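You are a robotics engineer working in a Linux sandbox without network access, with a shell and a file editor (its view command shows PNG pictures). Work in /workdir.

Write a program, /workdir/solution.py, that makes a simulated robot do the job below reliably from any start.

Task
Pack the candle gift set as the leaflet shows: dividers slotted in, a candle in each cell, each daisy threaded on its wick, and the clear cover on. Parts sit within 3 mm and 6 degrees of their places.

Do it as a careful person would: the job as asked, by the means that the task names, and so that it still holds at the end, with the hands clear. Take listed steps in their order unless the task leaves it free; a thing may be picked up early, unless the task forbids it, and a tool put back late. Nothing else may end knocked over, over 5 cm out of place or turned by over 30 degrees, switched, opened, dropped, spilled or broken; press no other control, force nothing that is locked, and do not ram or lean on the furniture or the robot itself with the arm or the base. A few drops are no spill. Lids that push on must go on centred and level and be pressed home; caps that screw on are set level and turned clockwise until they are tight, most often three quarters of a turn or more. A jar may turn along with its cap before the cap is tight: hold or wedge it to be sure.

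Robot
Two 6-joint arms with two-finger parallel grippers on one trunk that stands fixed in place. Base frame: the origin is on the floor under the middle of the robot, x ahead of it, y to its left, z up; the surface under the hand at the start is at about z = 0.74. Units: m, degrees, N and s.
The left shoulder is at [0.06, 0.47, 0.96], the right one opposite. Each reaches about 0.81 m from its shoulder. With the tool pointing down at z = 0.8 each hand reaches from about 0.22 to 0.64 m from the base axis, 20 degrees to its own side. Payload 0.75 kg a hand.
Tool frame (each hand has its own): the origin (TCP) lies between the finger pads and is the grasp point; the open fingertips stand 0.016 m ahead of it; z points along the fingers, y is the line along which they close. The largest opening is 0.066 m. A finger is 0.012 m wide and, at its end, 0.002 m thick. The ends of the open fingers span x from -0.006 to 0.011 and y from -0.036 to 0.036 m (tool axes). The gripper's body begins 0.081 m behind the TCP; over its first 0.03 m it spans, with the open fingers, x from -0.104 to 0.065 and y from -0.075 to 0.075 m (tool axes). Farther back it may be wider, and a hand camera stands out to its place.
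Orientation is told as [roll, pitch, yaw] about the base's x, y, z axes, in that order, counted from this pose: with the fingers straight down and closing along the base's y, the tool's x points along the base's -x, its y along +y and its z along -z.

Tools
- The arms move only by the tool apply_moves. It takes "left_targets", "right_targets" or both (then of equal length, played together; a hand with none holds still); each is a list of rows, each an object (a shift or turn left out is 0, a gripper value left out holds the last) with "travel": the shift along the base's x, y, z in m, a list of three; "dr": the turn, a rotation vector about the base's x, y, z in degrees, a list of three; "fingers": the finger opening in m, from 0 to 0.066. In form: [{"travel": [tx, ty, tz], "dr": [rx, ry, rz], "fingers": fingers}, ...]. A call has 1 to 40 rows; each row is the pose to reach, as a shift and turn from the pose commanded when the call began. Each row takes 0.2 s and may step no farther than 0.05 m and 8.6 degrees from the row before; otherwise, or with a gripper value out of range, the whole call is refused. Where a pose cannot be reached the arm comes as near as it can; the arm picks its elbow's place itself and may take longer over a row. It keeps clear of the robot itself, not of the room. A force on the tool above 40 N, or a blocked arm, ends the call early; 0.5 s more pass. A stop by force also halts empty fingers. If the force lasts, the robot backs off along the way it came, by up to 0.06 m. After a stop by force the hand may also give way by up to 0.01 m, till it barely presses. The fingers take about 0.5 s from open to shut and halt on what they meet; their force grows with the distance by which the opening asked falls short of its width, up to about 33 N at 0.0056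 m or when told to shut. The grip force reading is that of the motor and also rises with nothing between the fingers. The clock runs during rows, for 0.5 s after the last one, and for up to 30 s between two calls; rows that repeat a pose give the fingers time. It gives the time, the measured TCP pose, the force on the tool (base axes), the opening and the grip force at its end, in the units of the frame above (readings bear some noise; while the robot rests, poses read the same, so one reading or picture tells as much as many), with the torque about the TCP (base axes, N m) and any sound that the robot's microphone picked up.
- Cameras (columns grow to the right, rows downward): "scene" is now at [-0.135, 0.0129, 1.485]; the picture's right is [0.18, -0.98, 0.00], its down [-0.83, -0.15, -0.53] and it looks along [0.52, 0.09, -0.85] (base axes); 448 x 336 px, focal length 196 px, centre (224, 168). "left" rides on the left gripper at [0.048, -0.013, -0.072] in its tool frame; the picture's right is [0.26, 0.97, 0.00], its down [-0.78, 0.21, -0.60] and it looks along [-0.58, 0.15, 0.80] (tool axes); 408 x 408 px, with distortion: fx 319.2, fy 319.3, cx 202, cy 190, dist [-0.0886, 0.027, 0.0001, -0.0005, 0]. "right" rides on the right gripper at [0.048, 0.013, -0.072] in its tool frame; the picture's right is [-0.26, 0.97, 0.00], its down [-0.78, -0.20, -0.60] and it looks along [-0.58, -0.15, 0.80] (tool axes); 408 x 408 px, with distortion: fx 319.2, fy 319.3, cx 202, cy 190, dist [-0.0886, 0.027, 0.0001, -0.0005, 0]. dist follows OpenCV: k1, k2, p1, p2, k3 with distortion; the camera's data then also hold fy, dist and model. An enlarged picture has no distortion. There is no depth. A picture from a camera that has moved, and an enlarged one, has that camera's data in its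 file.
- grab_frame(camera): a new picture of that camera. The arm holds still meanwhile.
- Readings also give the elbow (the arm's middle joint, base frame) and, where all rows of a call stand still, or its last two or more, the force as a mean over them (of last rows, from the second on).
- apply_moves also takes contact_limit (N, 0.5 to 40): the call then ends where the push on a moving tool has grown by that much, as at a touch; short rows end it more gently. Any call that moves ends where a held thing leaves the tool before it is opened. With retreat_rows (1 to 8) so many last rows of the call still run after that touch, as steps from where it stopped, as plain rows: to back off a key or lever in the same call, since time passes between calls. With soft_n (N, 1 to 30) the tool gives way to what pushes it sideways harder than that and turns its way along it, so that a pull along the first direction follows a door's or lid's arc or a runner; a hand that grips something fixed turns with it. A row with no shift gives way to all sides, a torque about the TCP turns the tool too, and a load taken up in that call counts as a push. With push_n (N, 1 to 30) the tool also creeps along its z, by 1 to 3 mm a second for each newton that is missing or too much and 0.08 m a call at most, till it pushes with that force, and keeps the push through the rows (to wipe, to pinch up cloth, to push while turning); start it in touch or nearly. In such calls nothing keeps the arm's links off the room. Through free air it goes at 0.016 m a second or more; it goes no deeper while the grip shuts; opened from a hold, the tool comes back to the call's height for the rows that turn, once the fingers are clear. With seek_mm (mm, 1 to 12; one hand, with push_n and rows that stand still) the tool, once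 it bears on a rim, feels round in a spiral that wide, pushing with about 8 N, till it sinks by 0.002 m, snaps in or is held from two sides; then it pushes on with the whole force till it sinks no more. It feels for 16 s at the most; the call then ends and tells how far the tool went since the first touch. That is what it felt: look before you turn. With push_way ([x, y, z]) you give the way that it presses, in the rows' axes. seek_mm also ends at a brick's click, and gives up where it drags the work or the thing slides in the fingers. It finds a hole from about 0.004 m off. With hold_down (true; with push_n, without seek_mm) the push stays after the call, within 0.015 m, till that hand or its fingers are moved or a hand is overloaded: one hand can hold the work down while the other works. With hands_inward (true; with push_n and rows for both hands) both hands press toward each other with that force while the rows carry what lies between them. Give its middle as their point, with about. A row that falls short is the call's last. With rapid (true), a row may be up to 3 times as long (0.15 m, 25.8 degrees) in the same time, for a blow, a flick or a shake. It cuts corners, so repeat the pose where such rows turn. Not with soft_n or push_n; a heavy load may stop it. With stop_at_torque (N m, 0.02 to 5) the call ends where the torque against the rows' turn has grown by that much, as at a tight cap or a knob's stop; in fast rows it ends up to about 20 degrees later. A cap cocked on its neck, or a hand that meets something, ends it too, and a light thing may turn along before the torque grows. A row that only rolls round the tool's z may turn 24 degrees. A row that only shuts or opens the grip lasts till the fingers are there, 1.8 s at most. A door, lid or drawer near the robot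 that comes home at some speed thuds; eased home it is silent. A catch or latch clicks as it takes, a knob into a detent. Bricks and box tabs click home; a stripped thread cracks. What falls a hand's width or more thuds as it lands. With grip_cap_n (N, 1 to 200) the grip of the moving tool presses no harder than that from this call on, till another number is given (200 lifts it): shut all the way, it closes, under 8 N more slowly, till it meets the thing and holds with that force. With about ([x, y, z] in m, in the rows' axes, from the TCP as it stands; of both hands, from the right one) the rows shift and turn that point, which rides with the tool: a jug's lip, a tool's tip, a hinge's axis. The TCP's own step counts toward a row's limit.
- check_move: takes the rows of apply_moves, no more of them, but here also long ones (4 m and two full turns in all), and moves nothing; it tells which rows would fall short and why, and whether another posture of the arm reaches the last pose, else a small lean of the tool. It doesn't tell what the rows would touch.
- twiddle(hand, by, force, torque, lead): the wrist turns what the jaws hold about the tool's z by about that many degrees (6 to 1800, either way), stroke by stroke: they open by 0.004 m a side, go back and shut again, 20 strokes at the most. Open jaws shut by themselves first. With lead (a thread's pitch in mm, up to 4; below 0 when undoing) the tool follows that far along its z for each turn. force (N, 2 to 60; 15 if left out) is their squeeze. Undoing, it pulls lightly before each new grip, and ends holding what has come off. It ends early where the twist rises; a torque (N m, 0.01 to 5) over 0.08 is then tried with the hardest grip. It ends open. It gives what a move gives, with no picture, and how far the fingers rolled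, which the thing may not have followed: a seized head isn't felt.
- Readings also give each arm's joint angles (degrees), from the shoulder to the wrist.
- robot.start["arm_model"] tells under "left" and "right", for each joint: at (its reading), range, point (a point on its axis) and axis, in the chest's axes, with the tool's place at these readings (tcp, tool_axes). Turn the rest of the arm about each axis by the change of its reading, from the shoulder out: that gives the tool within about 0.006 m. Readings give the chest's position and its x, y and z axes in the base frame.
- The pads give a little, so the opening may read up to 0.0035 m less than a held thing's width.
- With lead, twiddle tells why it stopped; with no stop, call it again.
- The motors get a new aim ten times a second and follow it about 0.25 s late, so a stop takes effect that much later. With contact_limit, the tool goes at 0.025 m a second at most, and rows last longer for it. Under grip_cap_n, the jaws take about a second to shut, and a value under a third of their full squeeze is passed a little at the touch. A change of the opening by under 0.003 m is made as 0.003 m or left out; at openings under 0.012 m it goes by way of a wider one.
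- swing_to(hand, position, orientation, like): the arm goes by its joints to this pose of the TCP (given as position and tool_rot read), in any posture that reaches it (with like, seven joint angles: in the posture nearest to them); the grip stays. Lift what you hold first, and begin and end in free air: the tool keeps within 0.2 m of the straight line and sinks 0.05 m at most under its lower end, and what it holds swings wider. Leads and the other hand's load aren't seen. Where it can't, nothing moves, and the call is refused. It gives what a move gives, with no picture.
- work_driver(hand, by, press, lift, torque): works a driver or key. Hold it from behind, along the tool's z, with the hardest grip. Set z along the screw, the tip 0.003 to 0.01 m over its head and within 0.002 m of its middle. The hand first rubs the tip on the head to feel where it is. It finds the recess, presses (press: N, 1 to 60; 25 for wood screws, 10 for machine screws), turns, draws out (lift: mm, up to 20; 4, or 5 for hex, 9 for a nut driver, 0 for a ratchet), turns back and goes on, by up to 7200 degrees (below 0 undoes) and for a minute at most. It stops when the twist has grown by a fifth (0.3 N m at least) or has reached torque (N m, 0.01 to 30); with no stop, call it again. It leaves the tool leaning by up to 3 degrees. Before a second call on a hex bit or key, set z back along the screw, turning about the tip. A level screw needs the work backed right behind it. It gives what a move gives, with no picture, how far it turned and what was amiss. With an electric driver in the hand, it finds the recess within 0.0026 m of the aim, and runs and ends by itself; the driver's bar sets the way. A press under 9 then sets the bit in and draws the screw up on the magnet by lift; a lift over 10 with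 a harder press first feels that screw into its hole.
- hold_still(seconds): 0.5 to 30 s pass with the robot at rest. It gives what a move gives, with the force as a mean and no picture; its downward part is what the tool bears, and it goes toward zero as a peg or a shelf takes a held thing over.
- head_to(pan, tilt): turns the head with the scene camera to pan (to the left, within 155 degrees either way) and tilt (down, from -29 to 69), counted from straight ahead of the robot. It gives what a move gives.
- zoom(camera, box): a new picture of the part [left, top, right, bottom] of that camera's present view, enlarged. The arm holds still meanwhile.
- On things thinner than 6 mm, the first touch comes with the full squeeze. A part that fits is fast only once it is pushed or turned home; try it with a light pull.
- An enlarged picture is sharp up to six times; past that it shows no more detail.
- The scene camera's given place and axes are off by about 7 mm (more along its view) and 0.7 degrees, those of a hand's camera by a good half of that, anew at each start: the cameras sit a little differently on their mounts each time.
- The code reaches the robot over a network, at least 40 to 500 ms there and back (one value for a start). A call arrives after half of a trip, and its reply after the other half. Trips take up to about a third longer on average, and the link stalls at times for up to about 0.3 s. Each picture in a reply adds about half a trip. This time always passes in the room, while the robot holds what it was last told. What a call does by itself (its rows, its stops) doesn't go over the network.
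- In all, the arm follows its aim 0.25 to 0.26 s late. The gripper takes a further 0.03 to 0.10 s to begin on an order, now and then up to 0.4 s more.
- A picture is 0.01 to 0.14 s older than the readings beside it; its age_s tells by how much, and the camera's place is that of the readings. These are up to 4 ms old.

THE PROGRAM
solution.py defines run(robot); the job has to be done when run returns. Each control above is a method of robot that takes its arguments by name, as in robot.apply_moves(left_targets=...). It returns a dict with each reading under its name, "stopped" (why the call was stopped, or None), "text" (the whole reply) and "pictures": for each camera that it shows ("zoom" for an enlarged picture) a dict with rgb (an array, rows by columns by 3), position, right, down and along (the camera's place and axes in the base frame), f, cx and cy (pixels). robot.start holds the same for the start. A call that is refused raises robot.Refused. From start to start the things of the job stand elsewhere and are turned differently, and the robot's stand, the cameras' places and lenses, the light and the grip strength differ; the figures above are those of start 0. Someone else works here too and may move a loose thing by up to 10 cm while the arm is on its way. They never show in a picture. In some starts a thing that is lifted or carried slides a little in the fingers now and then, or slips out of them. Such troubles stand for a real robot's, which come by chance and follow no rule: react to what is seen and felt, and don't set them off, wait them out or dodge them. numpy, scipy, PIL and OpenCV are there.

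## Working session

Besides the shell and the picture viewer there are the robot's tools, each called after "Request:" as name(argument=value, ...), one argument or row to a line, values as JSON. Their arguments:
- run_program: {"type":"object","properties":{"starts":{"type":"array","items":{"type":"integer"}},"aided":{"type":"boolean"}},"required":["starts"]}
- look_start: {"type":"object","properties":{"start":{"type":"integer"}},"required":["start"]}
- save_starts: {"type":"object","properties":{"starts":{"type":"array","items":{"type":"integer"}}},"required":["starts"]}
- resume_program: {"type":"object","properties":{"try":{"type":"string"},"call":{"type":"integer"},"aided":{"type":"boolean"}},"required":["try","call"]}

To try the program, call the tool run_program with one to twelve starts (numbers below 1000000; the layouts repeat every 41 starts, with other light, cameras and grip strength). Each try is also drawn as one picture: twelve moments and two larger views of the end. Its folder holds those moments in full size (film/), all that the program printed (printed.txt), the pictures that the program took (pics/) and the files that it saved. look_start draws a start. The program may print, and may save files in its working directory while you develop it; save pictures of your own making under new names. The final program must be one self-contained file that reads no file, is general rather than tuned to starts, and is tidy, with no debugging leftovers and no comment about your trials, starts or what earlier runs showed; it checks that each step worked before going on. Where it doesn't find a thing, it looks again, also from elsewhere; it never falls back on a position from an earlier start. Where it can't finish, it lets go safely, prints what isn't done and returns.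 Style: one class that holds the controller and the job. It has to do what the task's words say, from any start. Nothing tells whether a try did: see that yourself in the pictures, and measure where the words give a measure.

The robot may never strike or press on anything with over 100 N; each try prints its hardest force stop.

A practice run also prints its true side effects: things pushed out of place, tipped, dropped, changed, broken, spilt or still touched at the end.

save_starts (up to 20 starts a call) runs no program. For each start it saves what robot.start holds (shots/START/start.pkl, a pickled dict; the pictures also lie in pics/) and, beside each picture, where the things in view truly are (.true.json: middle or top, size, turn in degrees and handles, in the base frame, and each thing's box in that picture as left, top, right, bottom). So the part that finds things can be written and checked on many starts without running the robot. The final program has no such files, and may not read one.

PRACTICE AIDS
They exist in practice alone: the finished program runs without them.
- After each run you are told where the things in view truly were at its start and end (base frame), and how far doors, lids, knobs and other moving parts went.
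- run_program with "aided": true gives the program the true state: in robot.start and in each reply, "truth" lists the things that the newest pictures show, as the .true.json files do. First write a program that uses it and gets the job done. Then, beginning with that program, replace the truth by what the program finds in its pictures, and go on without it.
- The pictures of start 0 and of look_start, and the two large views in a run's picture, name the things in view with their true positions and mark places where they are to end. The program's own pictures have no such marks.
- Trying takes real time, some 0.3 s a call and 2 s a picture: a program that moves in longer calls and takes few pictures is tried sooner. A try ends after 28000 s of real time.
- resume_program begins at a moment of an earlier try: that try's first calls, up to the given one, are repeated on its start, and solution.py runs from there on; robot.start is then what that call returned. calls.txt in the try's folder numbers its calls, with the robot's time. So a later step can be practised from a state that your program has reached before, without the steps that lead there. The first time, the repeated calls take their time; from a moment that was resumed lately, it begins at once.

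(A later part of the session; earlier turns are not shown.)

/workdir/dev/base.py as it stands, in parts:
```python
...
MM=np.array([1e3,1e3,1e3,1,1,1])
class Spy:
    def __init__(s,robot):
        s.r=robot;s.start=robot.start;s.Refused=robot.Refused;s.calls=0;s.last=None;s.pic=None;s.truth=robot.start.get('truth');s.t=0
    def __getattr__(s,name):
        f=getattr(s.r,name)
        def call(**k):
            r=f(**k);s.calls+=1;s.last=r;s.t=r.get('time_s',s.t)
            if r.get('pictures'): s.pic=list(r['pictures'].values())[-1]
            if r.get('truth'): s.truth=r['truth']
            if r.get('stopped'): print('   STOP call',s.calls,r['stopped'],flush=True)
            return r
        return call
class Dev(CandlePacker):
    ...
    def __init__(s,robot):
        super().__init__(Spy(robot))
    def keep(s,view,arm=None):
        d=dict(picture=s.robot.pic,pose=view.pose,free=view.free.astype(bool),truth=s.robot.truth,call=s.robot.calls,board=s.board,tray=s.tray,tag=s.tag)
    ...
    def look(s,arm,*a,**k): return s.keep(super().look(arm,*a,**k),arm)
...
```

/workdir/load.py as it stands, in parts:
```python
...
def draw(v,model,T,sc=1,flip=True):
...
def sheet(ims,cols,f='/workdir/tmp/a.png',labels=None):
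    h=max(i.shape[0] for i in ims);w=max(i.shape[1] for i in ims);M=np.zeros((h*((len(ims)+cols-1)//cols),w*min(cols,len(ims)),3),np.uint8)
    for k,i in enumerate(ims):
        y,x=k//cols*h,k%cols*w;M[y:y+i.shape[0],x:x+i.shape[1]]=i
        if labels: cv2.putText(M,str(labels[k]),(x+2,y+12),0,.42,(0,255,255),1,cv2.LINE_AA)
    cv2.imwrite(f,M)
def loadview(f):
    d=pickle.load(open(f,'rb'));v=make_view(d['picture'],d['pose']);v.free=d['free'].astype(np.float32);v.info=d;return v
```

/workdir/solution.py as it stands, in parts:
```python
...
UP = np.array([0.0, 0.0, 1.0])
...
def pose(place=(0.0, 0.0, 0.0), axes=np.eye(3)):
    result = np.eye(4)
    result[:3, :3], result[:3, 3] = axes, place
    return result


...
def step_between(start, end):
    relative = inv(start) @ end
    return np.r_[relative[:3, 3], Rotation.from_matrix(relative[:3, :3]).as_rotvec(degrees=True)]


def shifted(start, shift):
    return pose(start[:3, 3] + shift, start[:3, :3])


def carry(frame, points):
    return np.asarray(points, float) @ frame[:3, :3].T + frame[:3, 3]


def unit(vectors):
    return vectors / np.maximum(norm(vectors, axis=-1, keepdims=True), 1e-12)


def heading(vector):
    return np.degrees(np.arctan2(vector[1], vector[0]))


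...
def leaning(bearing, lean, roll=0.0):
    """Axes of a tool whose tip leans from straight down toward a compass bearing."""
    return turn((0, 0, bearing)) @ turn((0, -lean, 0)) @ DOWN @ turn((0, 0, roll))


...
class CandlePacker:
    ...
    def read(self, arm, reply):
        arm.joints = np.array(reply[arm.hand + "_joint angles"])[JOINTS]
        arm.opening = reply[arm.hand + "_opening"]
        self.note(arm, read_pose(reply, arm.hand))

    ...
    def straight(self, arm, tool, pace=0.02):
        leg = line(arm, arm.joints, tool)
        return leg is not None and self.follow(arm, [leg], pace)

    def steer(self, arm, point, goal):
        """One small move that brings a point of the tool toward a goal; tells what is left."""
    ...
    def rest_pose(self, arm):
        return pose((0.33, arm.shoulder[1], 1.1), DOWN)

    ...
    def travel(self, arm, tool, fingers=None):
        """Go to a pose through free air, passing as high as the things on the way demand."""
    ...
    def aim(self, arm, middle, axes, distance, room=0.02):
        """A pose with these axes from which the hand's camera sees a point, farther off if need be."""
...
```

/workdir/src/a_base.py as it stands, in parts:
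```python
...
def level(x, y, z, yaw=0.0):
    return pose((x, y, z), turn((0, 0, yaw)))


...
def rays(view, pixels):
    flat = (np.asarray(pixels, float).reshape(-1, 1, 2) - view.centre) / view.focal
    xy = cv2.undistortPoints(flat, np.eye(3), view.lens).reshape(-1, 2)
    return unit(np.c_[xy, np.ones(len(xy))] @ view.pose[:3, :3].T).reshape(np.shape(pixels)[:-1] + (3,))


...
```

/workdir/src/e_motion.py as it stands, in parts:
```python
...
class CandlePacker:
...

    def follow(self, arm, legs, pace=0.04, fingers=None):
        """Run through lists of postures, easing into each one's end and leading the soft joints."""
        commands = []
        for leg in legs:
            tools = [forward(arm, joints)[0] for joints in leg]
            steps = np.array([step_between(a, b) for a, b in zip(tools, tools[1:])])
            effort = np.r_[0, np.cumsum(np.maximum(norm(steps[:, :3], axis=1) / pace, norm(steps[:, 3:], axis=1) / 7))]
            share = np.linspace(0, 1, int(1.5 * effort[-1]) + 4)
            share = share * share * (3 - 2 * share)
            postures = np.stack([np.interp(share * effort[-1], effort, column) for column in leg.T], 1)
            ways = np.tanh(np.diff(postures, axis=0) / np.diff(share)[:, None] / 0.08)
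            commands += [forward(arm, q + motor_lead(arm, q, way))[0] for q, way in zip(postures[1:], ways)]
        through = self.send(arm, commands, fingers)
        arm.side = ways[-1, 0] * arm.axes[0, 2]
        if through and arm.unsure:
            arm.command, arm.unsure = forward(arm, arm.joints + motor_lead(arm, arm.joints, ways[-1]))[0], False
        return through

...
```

Request:
run_program(
  starts=[3],
  aided=true,
)

```text
start 3: the program ran to its end; ended at 110 s after 46 calls; force stops 0; side effects: none; picture: runs/019_start3/film.png
truly, at the start (base frame, m): long divider middle [0.406, 0.13, 0.766], turned -90.0 degrees; short divider middle [0.365, 0.285, 0.766], turned -90.0 degrees; short divider middle [0.365, 0.13, 0.766], turned -90.0 degrees; short divider middle [0.365, -0.025, 0.766], turned -90.0 degrees; ivory tulip candle middle [0.53, -0.268, 0.783], turned 131.0 degrees; ivory tulip candle middle [0.32, -0.153, 0.783], turned 167.0 degrees; teal wax daisy middle [0.307, 0.098, 0.753], turned 118.0 degrees; ivory tulip candle middle [0.609, -0.317, 0.758], turned 4.0 degrees; pink wax daisy middle [0.423, 0.332, 0.753], turned 127.0 degrees; lilac tulip candle middle [0.486, -0.089, 0.783], turned -4.0 degrees; lilac tulip candle middle [0.555, -0.148, 0.783], turned 38.0 degrees; ivory tulip candle middle [0.428, -0.324, 0.759], turned 10.0 degrees; pink wax daisy middle [0.321, 0.325, 0.753], turned -136.0 degrees; ivory tulip candle middle [0.578, -0.07, 0.783], turned 145.0 degrees; teal wax daisy middle [0.33, 0.15, 0.753], turned 70.0 degrees; ivory tulip candle middle [0.411, -0.115, 0.783], turned -19.0 degrees
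truly, at the end (base frame, m): long divider middle [0.406, 0.13, 0.766], turned -90.0 degrees; short divider middle [0.365, 0.285, 0.766], turned -90.0 degrees; short divider middle [0.365, 0.13, 0.766], turned -90.0 degrees; short divider middle [0.365, -0.025, 0.766], turned -90.0 degrees; ivory tulip candle middle [0.53, -0.268, 0.783], turned 131.0 degrees; orange wax daisy middle [0.522, 0.329, 0.753], turned 178.0 degrees; ivory tulip candle middle [0.32, -0.153, 0.783], turned 167.0 degrees; teal wax daisy middle [0.307, 0.098, 0.753], turned 118.0 degrees; ivory tulip candle middle [0.609, -0.317, 0.758], turned 4.0 degrees; pink wax daisy middle [0.423, 0.332, 0.753], turned 127.0 degrees; lilac tulip candle middle [0.486, -0.089, 0.783], turned -4.0 degrees; lilac tulip candle middle [0.555, -0.148, 0.783], turned 38.0 degrees; ivory tulip candle middle [0.428, -0.324, 0.759], turned 10.0 degrees; pink wax daisy middle [0.321, 0.325, 0.753], turned -136.0 degrees; ivory tulip candle middle [0.578, -0.07, 0.783], turned 145.0 degrees; teal wax daisy middle [0.33, 0.15, 0.753], turned 70.0 degrees
board [521.9  149.04 749.  ] 0.8758278145695364 [ 0.    0.   -9.45  0.59  0.34  0.  ]
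17
007 left [ -4.53 -29.28   7.09  -1.7   -1.26   0.28] share 0.82 650 [0.] z 0.951 [ 33.   3. 108.   0.  64.  -2.]
008 left [ 0.03  2.96 -0.99  0.48  0.41  0.12] share 0.68 396 [2. 2.] z 0.888 [ 58.  -5. 134. -24.  41.  75.]
009 left [ 0.64  1.52  0.29 -0.03  0.09 -0.08] share 0.76 532 [7. 3. 1.] z 0.900 [ 33.  27.  82.   1.  69. -55.]
010 left [ 0.06 -0.36 -0.67 -0.01 -0.2   0.09] share 0.79 449 [4. 5. 3. 5.] z 0.896 [30. 20. 96.  1. 77.  1.]
011 left [ 0.45  0.49  0.77  0.03 -0.05 -0.01] share 0.83 803 [7. 3. 2. 7. 4.] z 0.879 [ 24.  16. 106.   3.  44. -89.]
012 left [ 0.17 -0.42  0.38 -0.13 -0.13 -0.02] share 0.85 509 [6. 5. 2. 8. 4. 1.] z 0.877 [ 47.  20. 100.  -2.  47. 104.]
013 left [ 1.31  0.63  0.42  0.17 -0.18  0.03] share 0.77 510 [ 9.  5.  2. 11.  3.  5.  5.] z 0.862 [ 43.  12. 119.  -2.  22.   4.]
014 left [ 0.22  0.7   0.15  0.12 -0.07  0.14] share 0.77 573 [ 8.  4.  3. 12.  3.  8.  4.  6.] z 0.860 [57. 32. 83. -3. 61. 55.]
[ 0.08 -0.14 -0.27 -1.2   2.13  0.56 13.96 18.69 -1.82  0.    0.13 -0.31  0.87  0.1  -0.18  0.19  0.04 -0.  ] [ 1.94  0.85 -2.36 -0.03 -0.   -0.39] 51.8 57.25225496292114
016 right [  3.06 -25.01  -5.51  -1.42  -1.48  -1.4 ] share 0.81 576 [0.] z 0.954 [48. 25. 75.  0. 75. -2.]
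017 right [ 1.52 -4.21 -0.97 -0.14  0.19 -0.1 ] share 0.79 317 [2. 1.] z 0.887 [ 65.  14. 110. -23.  45.  61.]
018 right [-0.9  -1.63 -1.23 -0.16  0.17  0.1 ] share 0.83 913 [6. 1. 2.] z 0.899 [ 44.  54.  35.  -2.  91. -55.]
019 right [ 1.02  0.12 -1.3  -0.27 -0.58 -0.15] share 0.79 394 [ 6.  1.  3. 18.] z 0.897 [ 49.  48.  47.  -2. 100.   1.]
020 right [ 0.74 -0.27  1.2  -0.23 -0.06  0.05] share 0.87 884 [ 6.  0.  3. 22. 13.] z 0.893 [ 39.  36.  69.   0.  64. -88.]
021 right [-0.04 -0.27  1.28  0.27 -0.27 -0.  ] share 0.76 266 [ 6.  2.  4. 28. 13.  6.] z 0.877 [ 57.  39.  67.  -4.  62. 100.]
022 right [ 0.53  0.57  0.14 -0.03 -0.08 -0.09] share 0.78 451 [ 5.  3.  4. 30. 14.  6.  3.] z 0.885 [ 48.  16. 107.  -0.  32.  -1.]
023 right [-0.05 -0.1   0.3   0.09 -0.06  0.04] share 0.75 463 [ 5.  4.  5. 32. 14.  4.  3.  1.] z 0.859 [62. 48. 54. -6. 75. 54.]
[-0.1  -0.15 -0.28  1.73  0.23 -2.14  8.52 17.   -0.33  0.15  0.21 -0.39  1.41 -0.23 -0.09 -0.1   0.02 -0.01] [-2.8   2.29 -0.51 -0.27 -0.1   0.45] 102.6 110.10797166824341
calls 46
```

```bash
cd /workdir; cat runs/019_start3/calls.txt | tail -5; cat > build.py <<'E'
import sys,glob,pickle,zlib,base64
# build.py [dev files...] [state.pk] -> solution.py
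text=''.join(open(f).read() for f in sorted(glob.glob('/workdir/src/*.py')))
for f in sys.argv[1:]:
    if f.endswith('.pk'):
        d=pickle.load(open(f,'rb'))
        for v in [d['head']]+[a.lens for a in d['arms']]: v.rgb=v.tone=None
        text+='\nSTATE=%r\n'%base64.b64encode(zlib.compress(pickle.dumps(d)))
    else: text+='\n\n'+open(f).read()
open('/workdir/solution.py','w').write(text)
compile(text,'solution.py','exec'); print(len(text.splitlines()),'lines')
E
python3 - <<'E'
s=open('/workdir/dev/base.py').read()
s=s.replace('''        super().__init__(Spy(robot))
''','''        if STATE:
            import zlib,base64
            s.__dict__.update(pickle.loads(zlib.decompress(base64.b64decode(STATE))));s.robot=Spy(robot);s.robot.calls=s.__dict__.get('call',0)
        else: super().__init__(Spy(robot))
    def checkpoint(s):
        s.call=s.robot.calls
        for v in [s.head]+[a.lens for a in s.arms]: v.rgb=v.tone=None
        pickle.dump({k:v for k,v in s.__dict__.items() if k!='robot'},open(f'state{s.call:04d}.pk','wb'))
''').replace("class Spy:","STATE=None\nclass Spy:")
open('/workdir/dev/base.py','w').write(s)
E
cat > dev/t20.py <<'E'
def run(robot):
    s=Dev(robot);L,R=s.arms;s.robot.calls=46
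    near=lambda k,x,y:min((t for t in s.things if t.kind==k),key=lambda t:norm(t.pose[:2,3]-s.board[:2,3]+(.513,.13)-(x,y)))
    def shots(arm,tag,mid,specs,radii):
        for sw,lean,dist in specs:
            tool=s.aim(arm,mid,leaning(heading(mid-arm.shoulder)+sw,lean),dist,0.015)
            if tool is None: print('no',tag,sw,lean);continue
            s.travel(arm,tool);print(tag,sw,lean,step_between(tool,arm.tool)*MM)
            for r in radii: s.tag='_'+tag;s.look(arm,mid,r)
    c=near('candle',.32,-.153);print(c.pose,c.truth)
    shots(R,'candle',carry(c.pose,(0,0,.04)),[(0,-30,.16),(0,0,.14),(0,25,.16),(-70,10,.15),(40,35,.17)],[.04])
    c=near('candle',.486,-.089);print(c.pose,c.truth)
    shots(R,'lilac',carry(c.pose,(0,0,.04)),[(0,0,.14),(-50,10,.15)],[.04])
    c=near('candle',.428,-.324);print(c.pose,c.truth)
    shots(R,'lying',carry(c.pose,(0,0,.035)),[(0,-30,.15),(0,10,.14),(70,0,.15),(-90,10,.15)],[.045])
    shots(R,'board',carry(s.board,(-.06,-.39,0)),[(-60,0,.25)],[None])
    s.travel(R,s.rest_pose(R))
    c=near('daisy',.423,.332);print(c.pose,c.truth)
    shots(L,'daisy',carry(c.pose,(0,0,.005)),[(0,-30,.13),(0,0,.12),(-60,10,.13),(-40,35,.15)],[.02])
    c=near('cover',.5,.5);print(c.pose,c.truth)
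    shots(L,'cover',carry(c.pose,(0,0,.08)),[(0,-30,.2),(-40,5,.2),(50,10,.2),(-90,20,.22),(0,30,.22)],[None,.06])
    shots(L,'tray',carry(s.board,(-.05,.115,.02)),[(0,-30,.14),(0,5,.14),(-60,10,.14),(40,25,.16)],[.035])
    shots(L,'tray2',carry(s.board,(-.06,0,.02)),[(0,-25,.14),(-50,15,.16)],[.03])
    pt=np.array([.002,0,.013])
    for x,y,b,lean in((-.031,.093,0,10),(.031,.031,0,15),(.031,-.031,10,22),(-.031,-.093,-10,22),(0,.03,-50,12)):
        g=carry(s.tray,(x,y,.07));ax=leaning(heading(g-L.shoulder)+b,lean);T=pose(g-ax@pt,ax)
        s.travel(L,shifted(T,.045*UP));print('hover',step_between(shifted(T,.045*UP),L.tool)*MM)
        s.straight(L,shifted(T,.02*UP));print('low',step_between(shifted(T,.02*UP),L.tool)*MM)
        o=unit((g-L.shoulder)*(1,1,0));M=np.array([o,np.cross(UP,o),UP]);out=[]
        for h in(17,14,11,8,6,4,2,0,-3,-6): out.append(M@s.steer(L,pt,g+h*1e-3*UP)*1e3)
        print(np.array(out).T,step_between(T,L.tool)[3:])
        T=L.tool;s.straight(L,shifted(T,.015*UP));print('lift',M@(L.tool-T)[:3,3]*1e3,step_between(T,L.tool)[3:])
        s.straight(L,shifted(T,.05*UP));print('lift',M@(L.tool-T)[:3,3]*1e3,step_between(T,L.tool)[3:],s.robot.t)
E
python3 build.py dev/base.py dev/t20.py runs/019_start3/state.pk
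```

```text
42 98.5 s apply_moves
43 98.8 s grab_frame
44 102.6 s apply_moves
45 102.8 s grab_frame
46 109.5 s apply_moves
870 lines
```

Request:
resume_program(
  try="019_start3",
  call=46,
)

```text
start 3: the program crashed; ended at 193 s after 33 calls; force stops 0; side effects: none; picture: runs/020_start3/film.png
truly, at the start (base frame, m): long divider middle [0.406, 0.13, 0.766], turned -90.0 degrees; short divider middle [0.365, 0.285, 0.766], turned -90.0 degrees; short divider middle [0.365, 0.13, 0.766], turned -90.0 degrees; short divider middle [0.365, -0.025, 0.766], turned -90.0 degrees; ivory tulip candle middle [0.53, -0.268, 0.783], turned 131.0 degrees; ivory tulip candle middle [0.32, -0.153, 0.783], turned 167.0 degrees; teal wax daisy middle [0.307, 0.098, 0.753], turned 118.0 degrees; ivory tulip candle middle [0.609, -0.317, 0.758], turned 4.0 degrees; pink wax daisy middle [0.423, 0.332, 0.753], turned 127.0 degrees; lilac tulip candle middle [0.486, -0.089, 0.783], turned -4.0 degrees; lilac tulip candle middle [0.555, -0.148, 0.783], turned 38.0 degrees; ivory tulip candle middle [0.428, -0.324, 0.759], turned 10.0 degrees; pink wax daisy middle [0.321, 0.325, 0.753], turned -136.0 degrees; ivory tulip candle middle [0.578, -0.07, 0.783], turned 145.0 degrees; teal wax daisy middle [0.33, 0.15, 0.753], turned 70.0 degrees; ivory tulip candle middle [0.411, -0.115, 0.783], turned -19.0 degrees
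truly, at the end (base frame, m): long divider middle [0.406, 0.13, 0.766], turned -90.0 degrees; short divider middle [0.365, 0.285, 0.766], turned -90.0 degrees; short divider middle [0.365, 0.13, 0.766], turned -90.0 degrees; short divider middle [0.365, -0.025, 0.766], turned -90.0 degrees; ivory tulip candle middle [0.53, -0.268, 0.783], turned 131.0 degrees; ivory tulip candle middle [0.32, -0.153, 0.783], turned 167.0 degrees; teal wax daisy middle [0.307, 0.098, 0.753], turned 118.0 degrees; ivory tulip candle middle [0.609, -0.317, 0.758], turned 4.0 degrees; pink wax daisy middle [0.423, 0.332, 0.753], turned 127.0 degrees; lilac tulip candle middle [0.486, -0.089, 0.783], turned -4.0 degrees; lilac tulip candle middle [0.555, -0.148, 0.783], turned 38.0 degrees; ivory tulip candle middle [0.428, -0.324, 0.759], turned 10.0 degrees; pink wax daisy middle [0.321, 0.325, 0.753], turned -136.0 degrees; ivory tulip candle middle [0.578, -0.07, 0.783], turned 145.0 degrees; teal wax daisy middle [0.33, 0.15, 0.753], turned 70.0 degrees; ivory tulip candle middle [0.411, -0.115, 0.783], turned -19.0 degrees
2  0.    0.33]
 [ 0.22 -0.97  0.   -0.13]
 [ 0.    0.    1.    0.75]
 [ 0.    0.    0.    1.  ]] {'name': 'ivory tulip candle', 'centre': [0.32, -0.153, 0.783], 'size': [0.044, 0.043, 0.069], 'yaw': 167.0, 'tilt': 0, 'foot_top_z': [0.749, 0.818]}
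candle 0 -30 [-0.9  -0.19 -0.48 -0.06 -0.19 -0.01]
candle 0 0 [-0.06 -0.17  0.47  0.05  0.25  0.13]
candle 0 25 [-0.14  0.77  0.83 -0.02  0.5  -0.02]
candle -70 10 [ 0.06  1.08  0.05 -0.08  0.11 -0.3 ]
candle 40 35 [-0.6   0.44 -0.12 -0.28 -0.04 -0.07]
[[ 1.    0.07  0.    0.49]
 [-0.07  1.    0.   -0.07]
 [ 0.    0.    1.    0.75]
 [ 0.    0.    0.    1.  ]] {'name': 'lilac tulip candle', 'centre': [0.486, -0.089, 0.783], 'size': [0.044, 0.043, 0.069], 'yaw': -4.0, 'tilt': 0, 'foot_top_z': [0.749, 0.818]}
lilac 0 0 [ 0.16 -0.74 -0.37 -0.03  0.19  0.02]
lilac -50 10 [ 0.91 -1.6   0.58  0.19  0.16 -0.46]
[[ 0.17 -0.17  0.97  0.4 ]
 [ 0.03  0.98  0.17 -0.31]
 [-0.98  0.    0.17  0.75]
 [ 0.    0.    0.    1.  ]] {'name': 'ivory tulip candle', 'centre': [0.428, -0.324, 0.759], 'size': [0.044, 0.043, 0.069], 'yaw': 10.0, 'tilt': 80, 'foot_top_z': [0.723, 0.795]}
lying 0 -30 [ 0.64 -0.88 -0.88  0.01  0.1   0.13]
lying 0 10 [-0.3   0.49 -0.32 -0.04  0.31 -0.21]
lying 70 0 [ 0.28  1.22 -0.01 -0.07  0.07  0.13]
lying -90 10 [ 0.95 -1.02  1.27  0.33 -0.12 -0.53]
board -60 0 [-0.63  1.39 -1.09 -0.26 -0.08 -0.24]
[[-0.6  -0.8   0.    0.43]
 [ 0.8  -0.6   0.    0.35]
 [ 0.    0.    1.    0.75]
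 [ 0.    0.    0.    1.  ]] {'name': 'pink wax daisy', 'centre': [0.423, 0.332, 0.753], 'size': [0.027, 0.027, 0.009], 'yaw': 127.0, 'tilt': 0, 'foot_top_z': [0.749, 0.758]}
daisy 0 -30 [-1.02  0.24 -0.33 -0.12 -0.13  0.02]
daisy 0 0 [-0.51 -0.55  0.52  0.07  0.36  0.1 ]
daisy -60 10 [-0.42 -0.09  1.23  0.32  0.07  0.2 ]
daisy -40 35 [ 0.18 -1.4   0.28  0.41 -0.02  0.02]
Traceback (most recent call last):
  File "solution.py", line 855, in run
    c=near('cover',.5,.5);print(c.pose,c.truth)
  File "solution.py", line 838, in <lambda>
    near=lambda k,x,y:min((t for t in s.things if t.kind==k),key=lambda t:norm(t.pose[:2,3]-s.board[:2,3]+(.513,.13)-(x,y)))
                      ~~~^^^^^^^^^^^^^^^^^^^^^^^^^^^^^^^^^^^^^^^^^^^^^^^^^^^^^^^^^^^^^^^^^^^^^^^^^^^^^^^^^^^^^^^^^^^^^^^^^^^
ValueError: min() iterable argument is empty
```

```bash
cd /workdir; python3 -c "
import pickle,glob,json,numpy as np
names={}
for f in glob.glob('shots/*/pics/*.true.json'):
  for t in json.load(open(f))['things']: names[t['name']]=t
for f in glob.glob('runs/0*/*.pkl'):
  d=pickle.load(open(f,'rb'))
  if isinstance(d,dict):
    for t in d.get('truth') or []: names[t['name']]=(f,t)
for k,v in names.items(): print(k,v)
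"; ls -la --time-style=full-iso runs/020_start3 | head -20; cat runs/020_start3/calls.txt | tail -3;  python3 - <<'E'
exec(open('/workdir/load.py').read())
fs=sorted(glob.glob('/workdir/runs/020_start3/v*.pkl'))
sheet([draw(loadview(f),None,None) for f in fs],4,labels=[f.split('/')[-1] for f in fs])
E
```

```text
long divider ('runs/019_start3/v020_right.pkl', {'name': 'long divider', 'centre': [0.406, 0.13, 0.766], 'size': [0.246, 0.003, 0.034], 'yaw': -90.0, 'tilt': 0, 'foot_top_z': [0.749, 0.783]})
short divider ('runs/019_start3/v020_right.pkl', {'name': 'short divider', 'centre': [0.365, -0.025, 0.766], 'size': [0.122, 0.003, 0.034], 'yaw': -90.0, 'tilt': 0, 'foot_top_z': [0.749, 0.783]})
ivory tulip candle ('runs/019_start3/v020_right.pkl', {'name': 'ivory tulip candle', 'centre': [0.578, -0.07, 0.783], 'size': [0.044, 0.043, 0.069], 'yaw': 145.0, 'tilt': 0, 'foot_top_z': [0.749, 0.818]})
teal wax daisy ('runs/019_start3/v020_right.pkl', {'name': 'teal wax daisy', 'centre': [0.33, 0.15, 0.753], 'size': [0.027, 0.027, 0.009], 'yaw': 70.0, 'tilt': 0, 'foot_top_z': [0.749, 0.758]})
pink wax daisy ('runs/019_start3/v020_right.pkl', {'name': 'pink wax daisy', 'centre': [0.321, 0.325, 0.753], 'size': [0.027, 0.027, 0.009], 'yaw': -136.0, 'tilt': 0, 'foot_top_z': [0.749, 0.758]})
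lilac tulip candle ('runs/019_start3/v020_right.pkl', {'name': 'lilac tulip candle', 'centre': [0.555, -0.148, 0.783], 'size': [0.044, 0.043, 0.069], 'yaw': 38.0, 'tilt': 0, 'foot_top_z': [0.749, 0.818]})
orange wax daisy ('runs/019_start3/v020_right.pkl', {'name': 'orange wax daisy', 'centre': [0.522, 0.329, 0.753], 'size': [0.027, 0.027, 0.009], 'yaw': 178.0, 'tilt': 0, 'foot_top_z': [0.749, 0.758]})
clear cover ('runs/009_start4/000_left.pkl', {'name': 'clear cover', 'centre': [0.517, 0.55, 0.799], 'size': [0.262, 0.138, 0.101], 'yaw': -38.0, 'tilt': 0, 'foot_top_z': [0.749, 0.85]})
card gift tray ('runs/004_start0/007_zleft.pkl', {'name': 'card gift tray', 'centre': [0.513, 0.08, 0.762], 'size': [0.265, 0.141, 0.027], 'yaw': -90.0, 'tilt': 0, 'foot_top_z': [0.749, 0.776]})
purple work board ('runs/004_start0/011_left.pkl', {'name': 'purple work board', 'centre': [0.453, 0.08, 0.75], 'size': [0.8, 0.32, 0.021], 'yaw': -90.0, 'tilt': 0, 'foot_top_z': [0.74, 0.761]})
total 11728
drwxr-xr-x  4 agent agent    4096 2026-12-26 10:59:01.718518987 +0000 .
drwxr-xr-x 35 agent agent    4096 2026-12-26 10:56:02.898510438 +0000 ..
-rw-r--r--  1 agent agent    1578 1970-01-01 00:00:00.000000000 +0000 calls.txt
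drwxr-xr-x  2 agent agent    4096 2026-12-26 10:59:01.710518986 +0000 film
-rw-r--r--  1 agent agent 1237443 1970-01-01 00:00:00.000000000 +0000 film.png
drwxr-xr-x  2 agent agent    4096 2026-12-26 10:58:51.444047982 +0000 pics
-rw-r--r--  1 agent agent    2512 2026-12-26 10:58:51.474518497 +0000 printed.txt
-rw-r--r--  1 agent agent   58989 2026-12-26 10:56:02.901396614 +0000 solution.py
-rw-r--r--  1 agent agent  667345 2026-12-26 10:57:39.167465441 +0000 v024_right_candle.pkl
-rw-r--r--  1 agent agent  667345 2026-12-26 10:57:42.229991465 +0000 v025_right_candle.pkl
-rw-r--r--  1 agent agent  667345 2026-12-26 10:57:44.862962738 +0000 v026_right_candle.pkl
-rw-r--r--  1 agent agent  667345 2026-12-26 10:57:49.296741495 +0000 v027_right_candle.pkl
-rw-r--r--  1 agent agent  667345 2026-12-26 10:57:56.725233974 +0000 v028_right_candle.pkl
-rw-r--r--  1 agent agent  667344 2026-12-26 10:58:01.853402466 +0000 v029_right_lilac.pkl
-rw-r--r--  1 agent agent  667344 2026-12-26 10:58:05.683859524 +0000 v030_right_lilac.pkl
-rw-r--r--  1 agent agent  667344 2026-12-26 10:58:10.818965546 +0000 v031_right_lying.pkl
-rw-r--r--  1 agent agent  667344 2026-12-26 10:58:15.148781858 +0000 v032_right_lying.pkl
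-rw-r--r--  1 agent agent  667344 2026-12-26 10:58:20.415616106 +0000 v033_right_lying.pkl
-rw-r--r--  1 agent agent  667344 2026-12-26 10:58:28.085218764 +0000 v034_right_lying.pkl
77 188.4 s zoom
78 192.9 s apply_moves
79 193.2 s zoom
```

View /workdir/tmp/a.png

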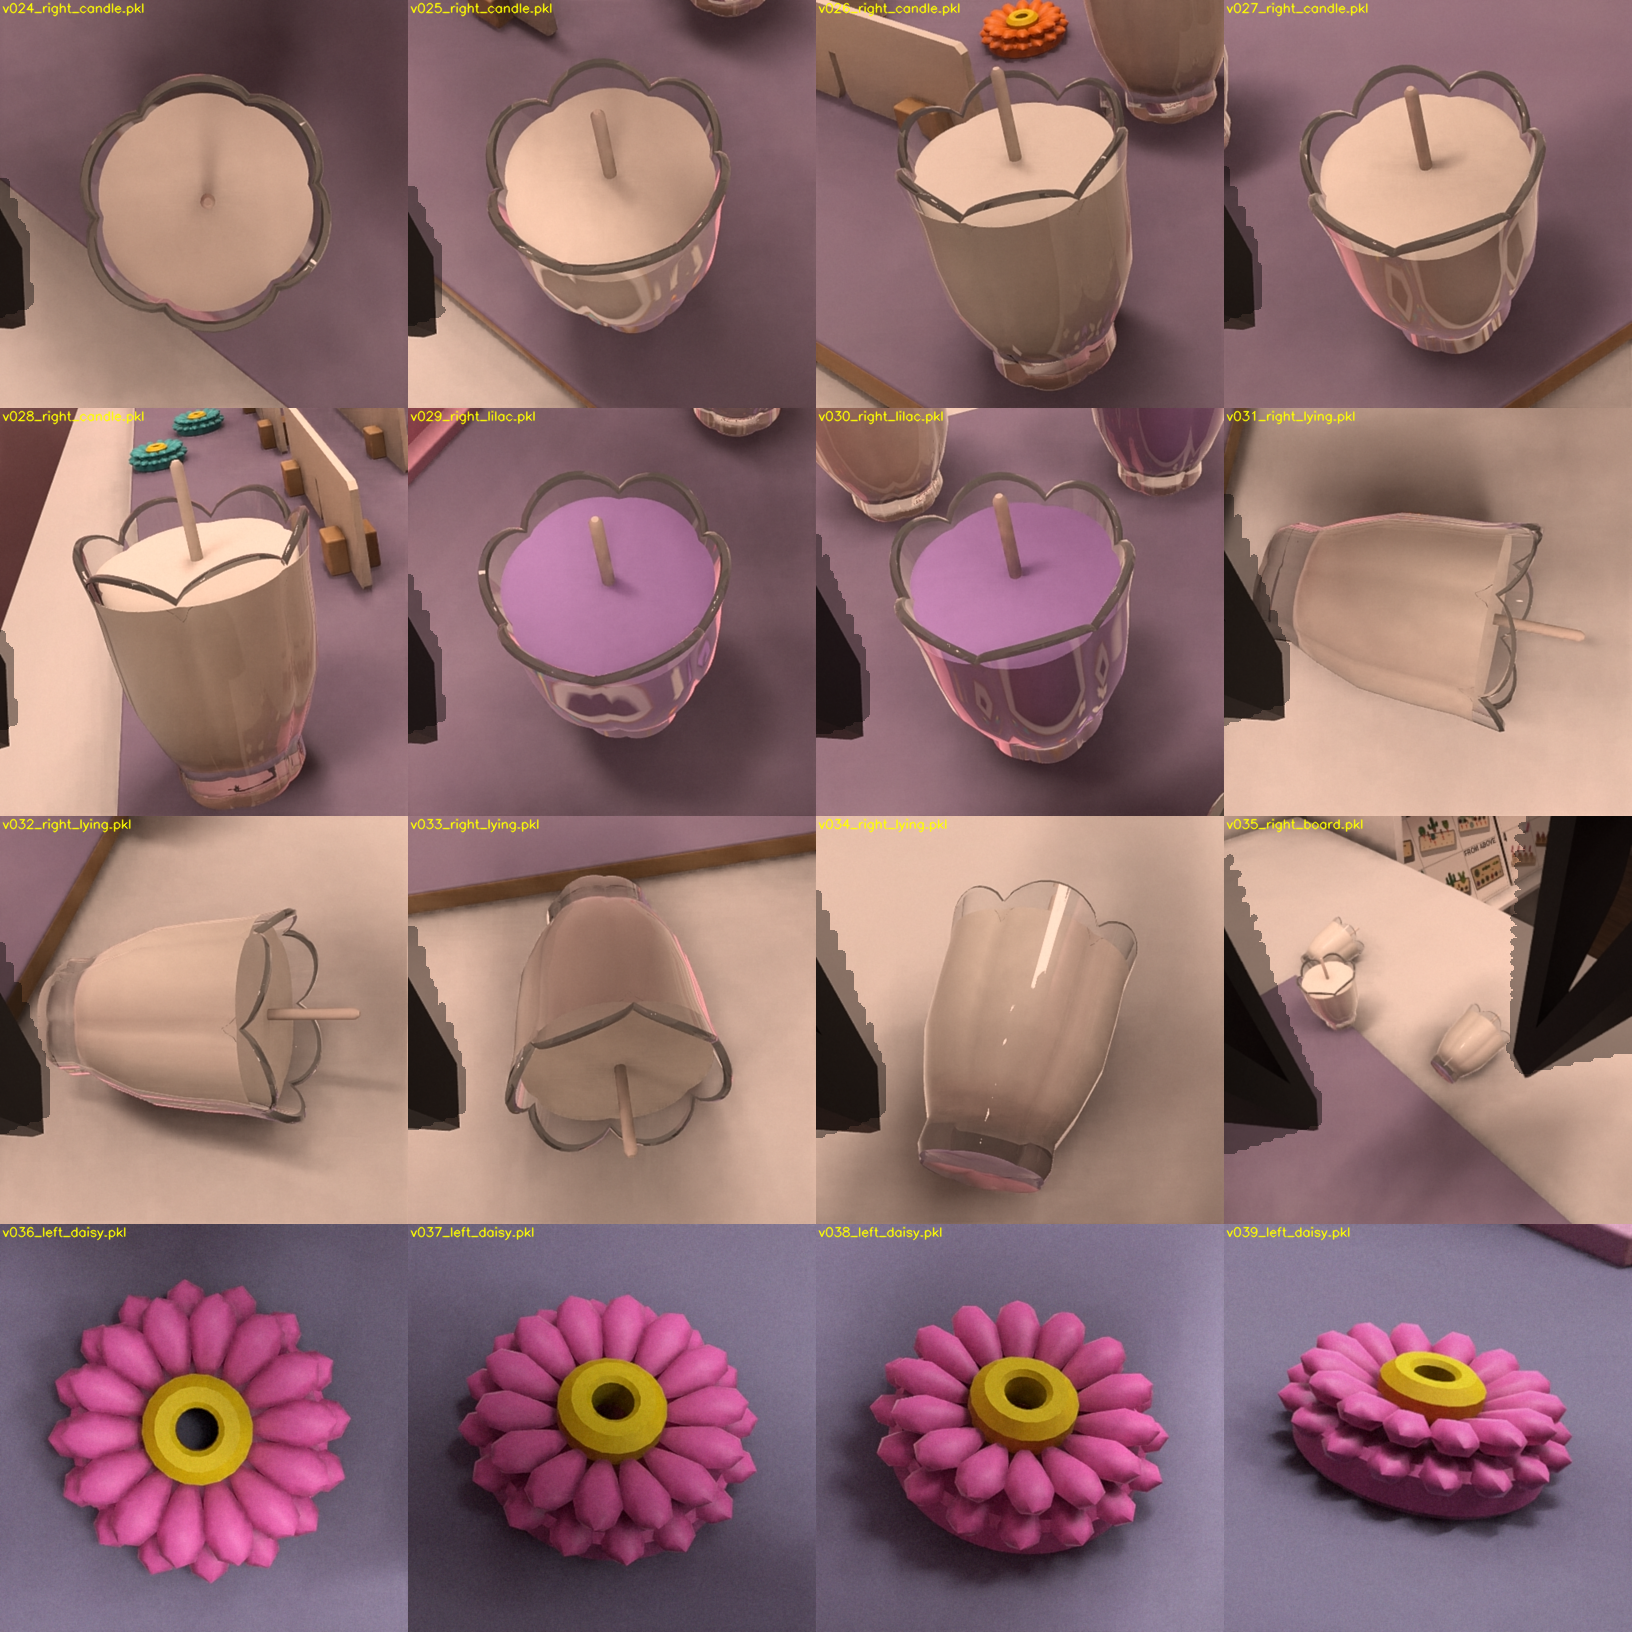

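```bash
cd /workdir; python3 - <<'E'
exec(open('/workdir/load.py').read())
v=loadview('/workdir/runs/019_start3/v006_scene.pkl')
t=v.tone;m=((t[...,0]-t[...,1]>0.85)&(t[...,2]>t[...,1])).astype(np.uint8);n,l,st,c=cv2.connectedComponentsWithStats(m);k=1+st[1:,4].argmax();d=cv2.distanceTransform((l==k).astype(np.uint8),cv2.DIST_L2,5);y,x=np.unravel_index(d.argmax(),d.shape)
w=rays(v,[x,y]);e=v.pose[:3,3];print(x,y,(e+w*(.835-e[2])/w[2])*1e3)
E
python3 - <<'E'
s=open('/workdir/dev/t20.py').read()
a=s.index("    c=near('candle',.32");b=s.index("    shots(L,'cover'")
s=s[:a]+"    s.n=40;c=Bag(kind='cover',pose=level(.52,.56,.745,50));s.things.append(c)\n"+s[b:]
open('/workdir/dev/t20.py','w').write(s)
s=open('/workdir/src/e_motion.py').read()
s=s.replace('''norm(steps[:, 3:], axis=1) / 7))]
            share = np.linspace(0, 1, int(1.5 * effort[-1]) + 4)
            share = share * share * (3 - 2 * share)
''','''norm(steps[:, 3:], axis=1) / 8))]
            speeds = np.r_[0.35, np.ones(max(int(effort[-1]), 1)), 0.5, 0.15]
            share = np.r_[0, np.cumsum(speeds)] / speeds.sum()
''').replace("legs, pace=0.04,","legs, pace=0.045,")
open('/workdir/src/e_motion.py','w').write(s)
E
```

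```text
Traceback (most recent call last):
  File "<stdin>", line 2, in <module>
  File "<string>", line 22, in loadview
FileNotFoundError: [Errno 2] No such file or directory: '/workdir/runs/019_start3/v006_scene.pkl'
```

```bash
cd /workdir; ls runs/019_start3 | head -12; python3 - <<'E'
exec(open('/workdir/load.py').read())
v=loadview('/workdir/runs/019_start3/v005_scene.pkl')
t=v.tone;m=((t[...,0]-t[...,1]>0.85)&(t[...,2]>t[...,1])).astype(np.uint8);n,l,st,c=cv2.connectedComponentsWithStats(m);k=1+st[1:,4].argmax();d=cv2.distanceTransform((l==k).astype(np.uint8),cv2.DIST_L2,5);y,x=np.unravel_index(d.argmax(),d.shape)
w=rays(v,[x,y]);e=v.pose[:3,3];print(x,y,(e+w*(.835-e[2])/w[2])*1e3)
E
```

```text
calls.txt
film
film.png
pics
printed.txt
solution.py
state.pk
v000_scene.pkl
v001_scene.pkl
v002_scene.pkl
v003_scene.pkl
v004_scene.pkl
211 0 [578.19 539.04 835.  ]
```

```bash
cd /workdir; python3 - <<'E'
exec(open('/workdir/load.py').read())
fs=sorted(glob.glob('/workdir/runs/019_start3/v*scene.pkl'))
sheet([draw(loadview(f),None,None) for f in fs],3,labels=[f.split('/')[-1] for f in fs])
E
```

```text
(no output)
```

View /workdir/tmp/a.png

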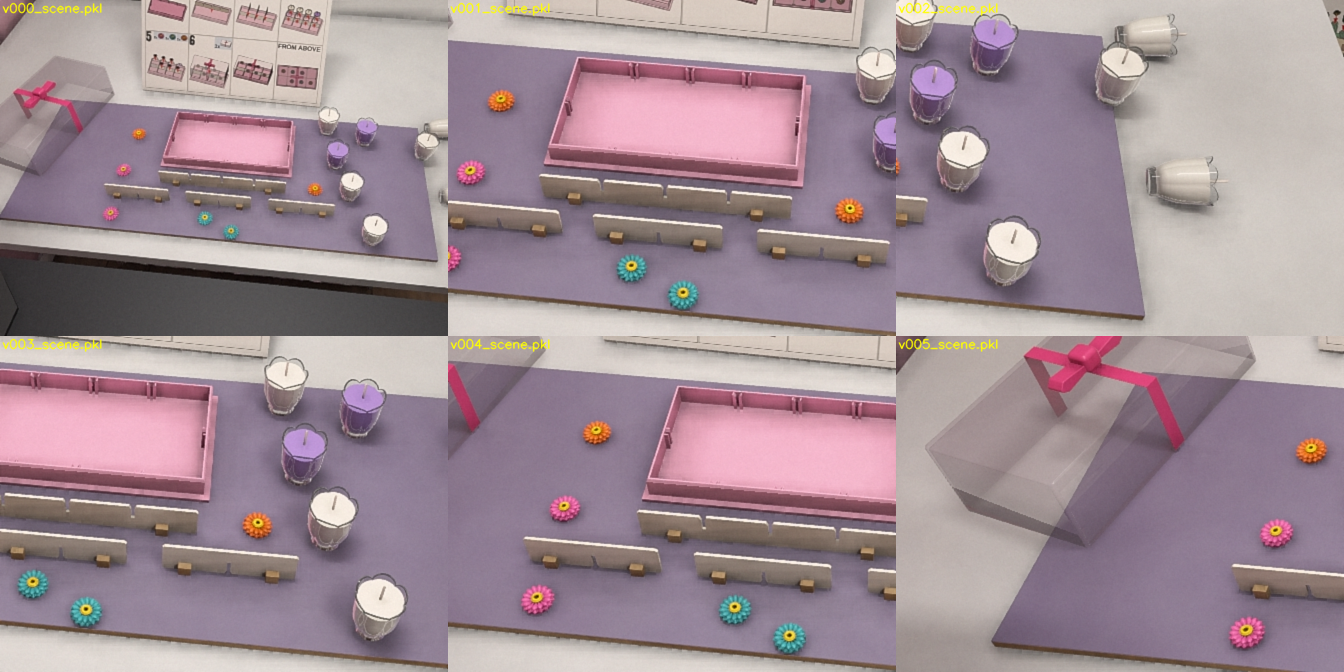

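```bash
cd /workdir; python3 - <<'E'
exec(open('/workdir/load.py').read())
v=loadview('/workdir/runs/019_start3/v005_scene.pkl');e=v.pose[:3,3]
P=lambda x,y,z:(lambda w:e+w*(z-e[2])/w[2])(rays(v,[x,y]))
k=P(187,22,.838);a,b=P(133,16,.826),P(255,41,.832);print(k*1e3,a*1e3,b*1e3,heading(b-a))
s=open('/workdir/dev/t20.py').read().replace("level(.52,.56,.745,50)","level(%.3f,%.3f,.745,%.1f)"%(k[0],k[1],heading(b-a)))
open('/workdir/dev/t20.py','w').write(s)
E
python3 build.py dev/base.py dev/t20.py runs/019_start3/state.pk
```

```text
[544.02 545.95 838.  ] [558.2  607.81 826.  ] [533.05 480.4  832.  ] -101.16790717074878
860 lines
```

Request:
resume_program(
  try="019_start3",
  call=46,
)

```text
start 3: the program ran to its end; ended at 236 s after 97 calls; force stops 0; side effects: none; picture: runs/021_start3/film.png
truly, at the start (base frame, m): long divider middle [0.406, 0.13, 0.766], turned -90.0 degrees; short divider middle [0.365, 0.285, 0.766], turned -90.0 degrees; short divider middle [0.365, 0.13, 0.766], turned -90.0 degrees; short divider middle [0.365, -0.025, 0.766], turned -90.0 degrees; ivory tulip candle middle [0.53, -0.268, 0.783], turned 131.0 degrees; ivory tulip candle middle [0.32, -0.153, 0.783], turned 167.0 degrees; teal wax daisy middle [0.307, 0.098, 0.753], turned 118.0 degrees; ivory tulip candle middle [0.609, -0.317, 0.758], turned 4.0 degrees; pink wax daisy middle [0.423, 0.332, 0.753], turned 127.0 degrees; lilac tulip candle middle [0.486, -0.089, 0.783], turned -4.0 degrees; lilac tulip candle middle [0.555, -0.148, 0.783], turned 38.0 degrees; ivory tulip candle middle [0.428, -0.324, 0.759], turned 10.0 degrees; pink wax daisy middle [0.321, 0.325, 0.753], turned -136.0 degrees; ivory tulip candle middle [0.578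, -0.07, 0.783], turned 145.0 degrees; teal wax daisy middle [0.33, 0.15, 0.753], turned 70.0 degrees; ivory tulip candle middle [0.411, -0.115, 0.783], turned -19.0 degrees
truly, at the end (base frame, m): long divider middle [0.406, 0.13, 0.766], turned -90.0 degrees; short divider middle [0.365, 0.285, 0.766], turned -90.0 degrees; short divider middle [0.365, 0.13, 0.766], turned -90.0 degrees; short divider middle [0.365, -0.025, 0.766], turned -90.0 degrees; ivory tulip candle middle [0.53, -0.268, 0.783], turned 131.0 degrees; ivory tulip candle middle [0.32, -0.153, 0.783], turned 167.0 degrees; teal wax daisy middle [0.307, 0.098, 0.753], turned 118.0 degrees; ivory tulip candle middle [0.609, -0.317, 0.758], turned 4.0 degrees; lilac tulip candle middle [0.486, -0.089, 0.783], turned -4.0 degrees; lilac tulip candle middle [0.555, -0.148, 0.783], turned 38.0 degrees; ivory tulip candle middle [0.428, -0.324, 0.759], turned 10.0 degrees; pink wax daisy middle [0.321, 0.325, 0.753], turned -136.0 degrees; ivory tulip candle middle [0.578, -0.07, 0.783], turned 145.0 degrees; teal wax daisy middle [0.33, 0.15, 0.753], turned 70.0 degrees; ivory tulip candle middle [0.411, -0.115, 0.783], turned -19.0 degrees; orange wax daisy middle [0.418, -0.05, 0.753], turned 56.0 degrees
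cover 0 -30 [-1.58 -0.22 -0.81 -0.1  -0.51 -0.  ]
cover -40 5 [ 0.73  0.27  0.76  0.18  0.4  -0.1 ]
cover 50 10 [-0.02  0.4   0.22 -0.16  0.22  0.4 ]
cover -90 20 [ 0.96  0.23  0.47 -0.14  0.23 -0.53]
cover 0 30 [0.22 0.02 0.01 0.06 0.16 0.26]
tray 0 -30 [ 0.04  0.23  0.56 -0.07 -0.24  0.01]
tray 0 5 [ 0.21 -1.04  0.26 -0.11  0.24 -0.08]
tray -60 10 [-0.19  1.49 -0.06 -0.2  -0.25  0.1 ]
tray 40 25 [-0.3   1.11  0.49 -0.01 -0.01 -0.05]
tray2 0 -25 [ 1.46 -0.18  1.   -0.15  0.25  0.14]
tray2 -50 15 [ 1.19 -0.24  0.31  0.31  0.09 -0.04]
hover [ 1.29  1.16  0.7   0.04  0.22 -0.12]
low [ 1.09  0.89  0.8   0.18  0.12 -0.15]
[[ 0.86  0.87  0.42 -0.24  0.81  0.85  0.36  1.    0.12 -0.43]
 [-0.65  0.68  0.7   0.62 -0.88  0.5   0.59 -0.09 -0.39  0.02]
 [ 0.58  0.16  0.16 -1.22  0.72  0.62 -0.28  0.71  0.12 -0.48]] [-0.06  0.72  0.08]
lift [ 1.34  0.06 14.83] [-0.03 -0.   -0.04]
lift [ 0.82  0.03 50.2 ] [-0.1  -0.01 -0.13] 171.3
hover [-0.08 -0.75  0.02 -0.07  0.12  0.01]
low [ 0.61 -0.24 -0.02  0.08  0.12  0.08]
[[ 1.5   1.91  1.97  1.36  0.08 -0.53 -0.94 -2.43 -1.   -0.23]
 [-0.15 -0.03 -0.23 -0.13 -0.16 -0.14 -0.23 -0.21 -0.03 -0.36]
 [ 1.94  0.03  2.01  1.3  -0.09 -1.78 -0.07 -2.13  0.47  0.07]] [0.13 0.23 0.14]
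lift [ 0.69 -0.18 14.1 ] [ 0.08 -0.1  -0.03]
lift [ 0.97 -0.03 48.94] [ 0.02 -0.1  -0.11] 187.3
hover [ 1.11 -0.72  0.76 -0.32  0.21  0.1 ]
low [ 1.58  0.31  0.84 -0.1   0.33  0.34]
[[ 1.63  1.96  1.82 -0.51 -0.89 -2.16 -1.08 -0.2   0.79  0.79]
 [-0.14 -0.33 -0.58 -0.49  0.21  0.66  0.89 -1.05 -0.48  0.15]
 [ 1.28  1.45  1.64 -0.66 -1.76 -2.53  0.19  0.79  1.19 -1.31]] [-0.26  0.42  0.2 ]
lift [ 0.33 -0.12 11.85] [-0.12  0.2  -0.03]
lift [ 0.36 -0.03 47.4 ] [-0.16  0.3  -0.11] 203.2
hover [ 2.18  1.12  0.42 -0.26  0.18 -0.23]
low [ 1.13  1.35  0.63 -0.37  0.27 -0.09]
[[ 1.26  1.45  1.92  2.02 -0.01 -0.35 -1.   -2.43 -1.32 -0.13]
 [ 0.53  1.01  0.37  0.03 -0.32 -0.24 -0.14 -0.49 -0.59  0.19]
 [ 1.3   0.61  0.8   1.69  0.31  0.7  -1.5  -3.76 -0.35  0.35]] [-0.1   0.26 -0.04]
lift [ 0.03 -0.39 13.77] [ 0.02 -0.3   0.07]
lift [ 0.27  0.04 48.32] [-0.08 -0.19 -0.  ] 219.5
hover [ 1.12 -0.18  0.43 -0.2  -0.09 -0.13]
low [ 1.45 -0.92  0.25 -0.08 -0.13 -0.16]
[[ 1.    2.05  2.06  0.76 -0.27  0.04 -0.07 -0.82 -2.46 -0.7 ]
 [-0.53  0.42  0.56  0.58  0.54  0.47 -0.27 -0.25 -0.8  -0.54]
 [ 0.05  2.4   1.54  0.04  0.04 -0.87 -0.17 -0.37 -3.02  0.99]] [ 0.26  0.24 -0.11]
lift [-0.28 -0.08 13.46] [-0.17 -0.29  0.17]
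lift [ 0.48  0.23 49.25] [-0.26 -0.22 -0.03] 236.0
```

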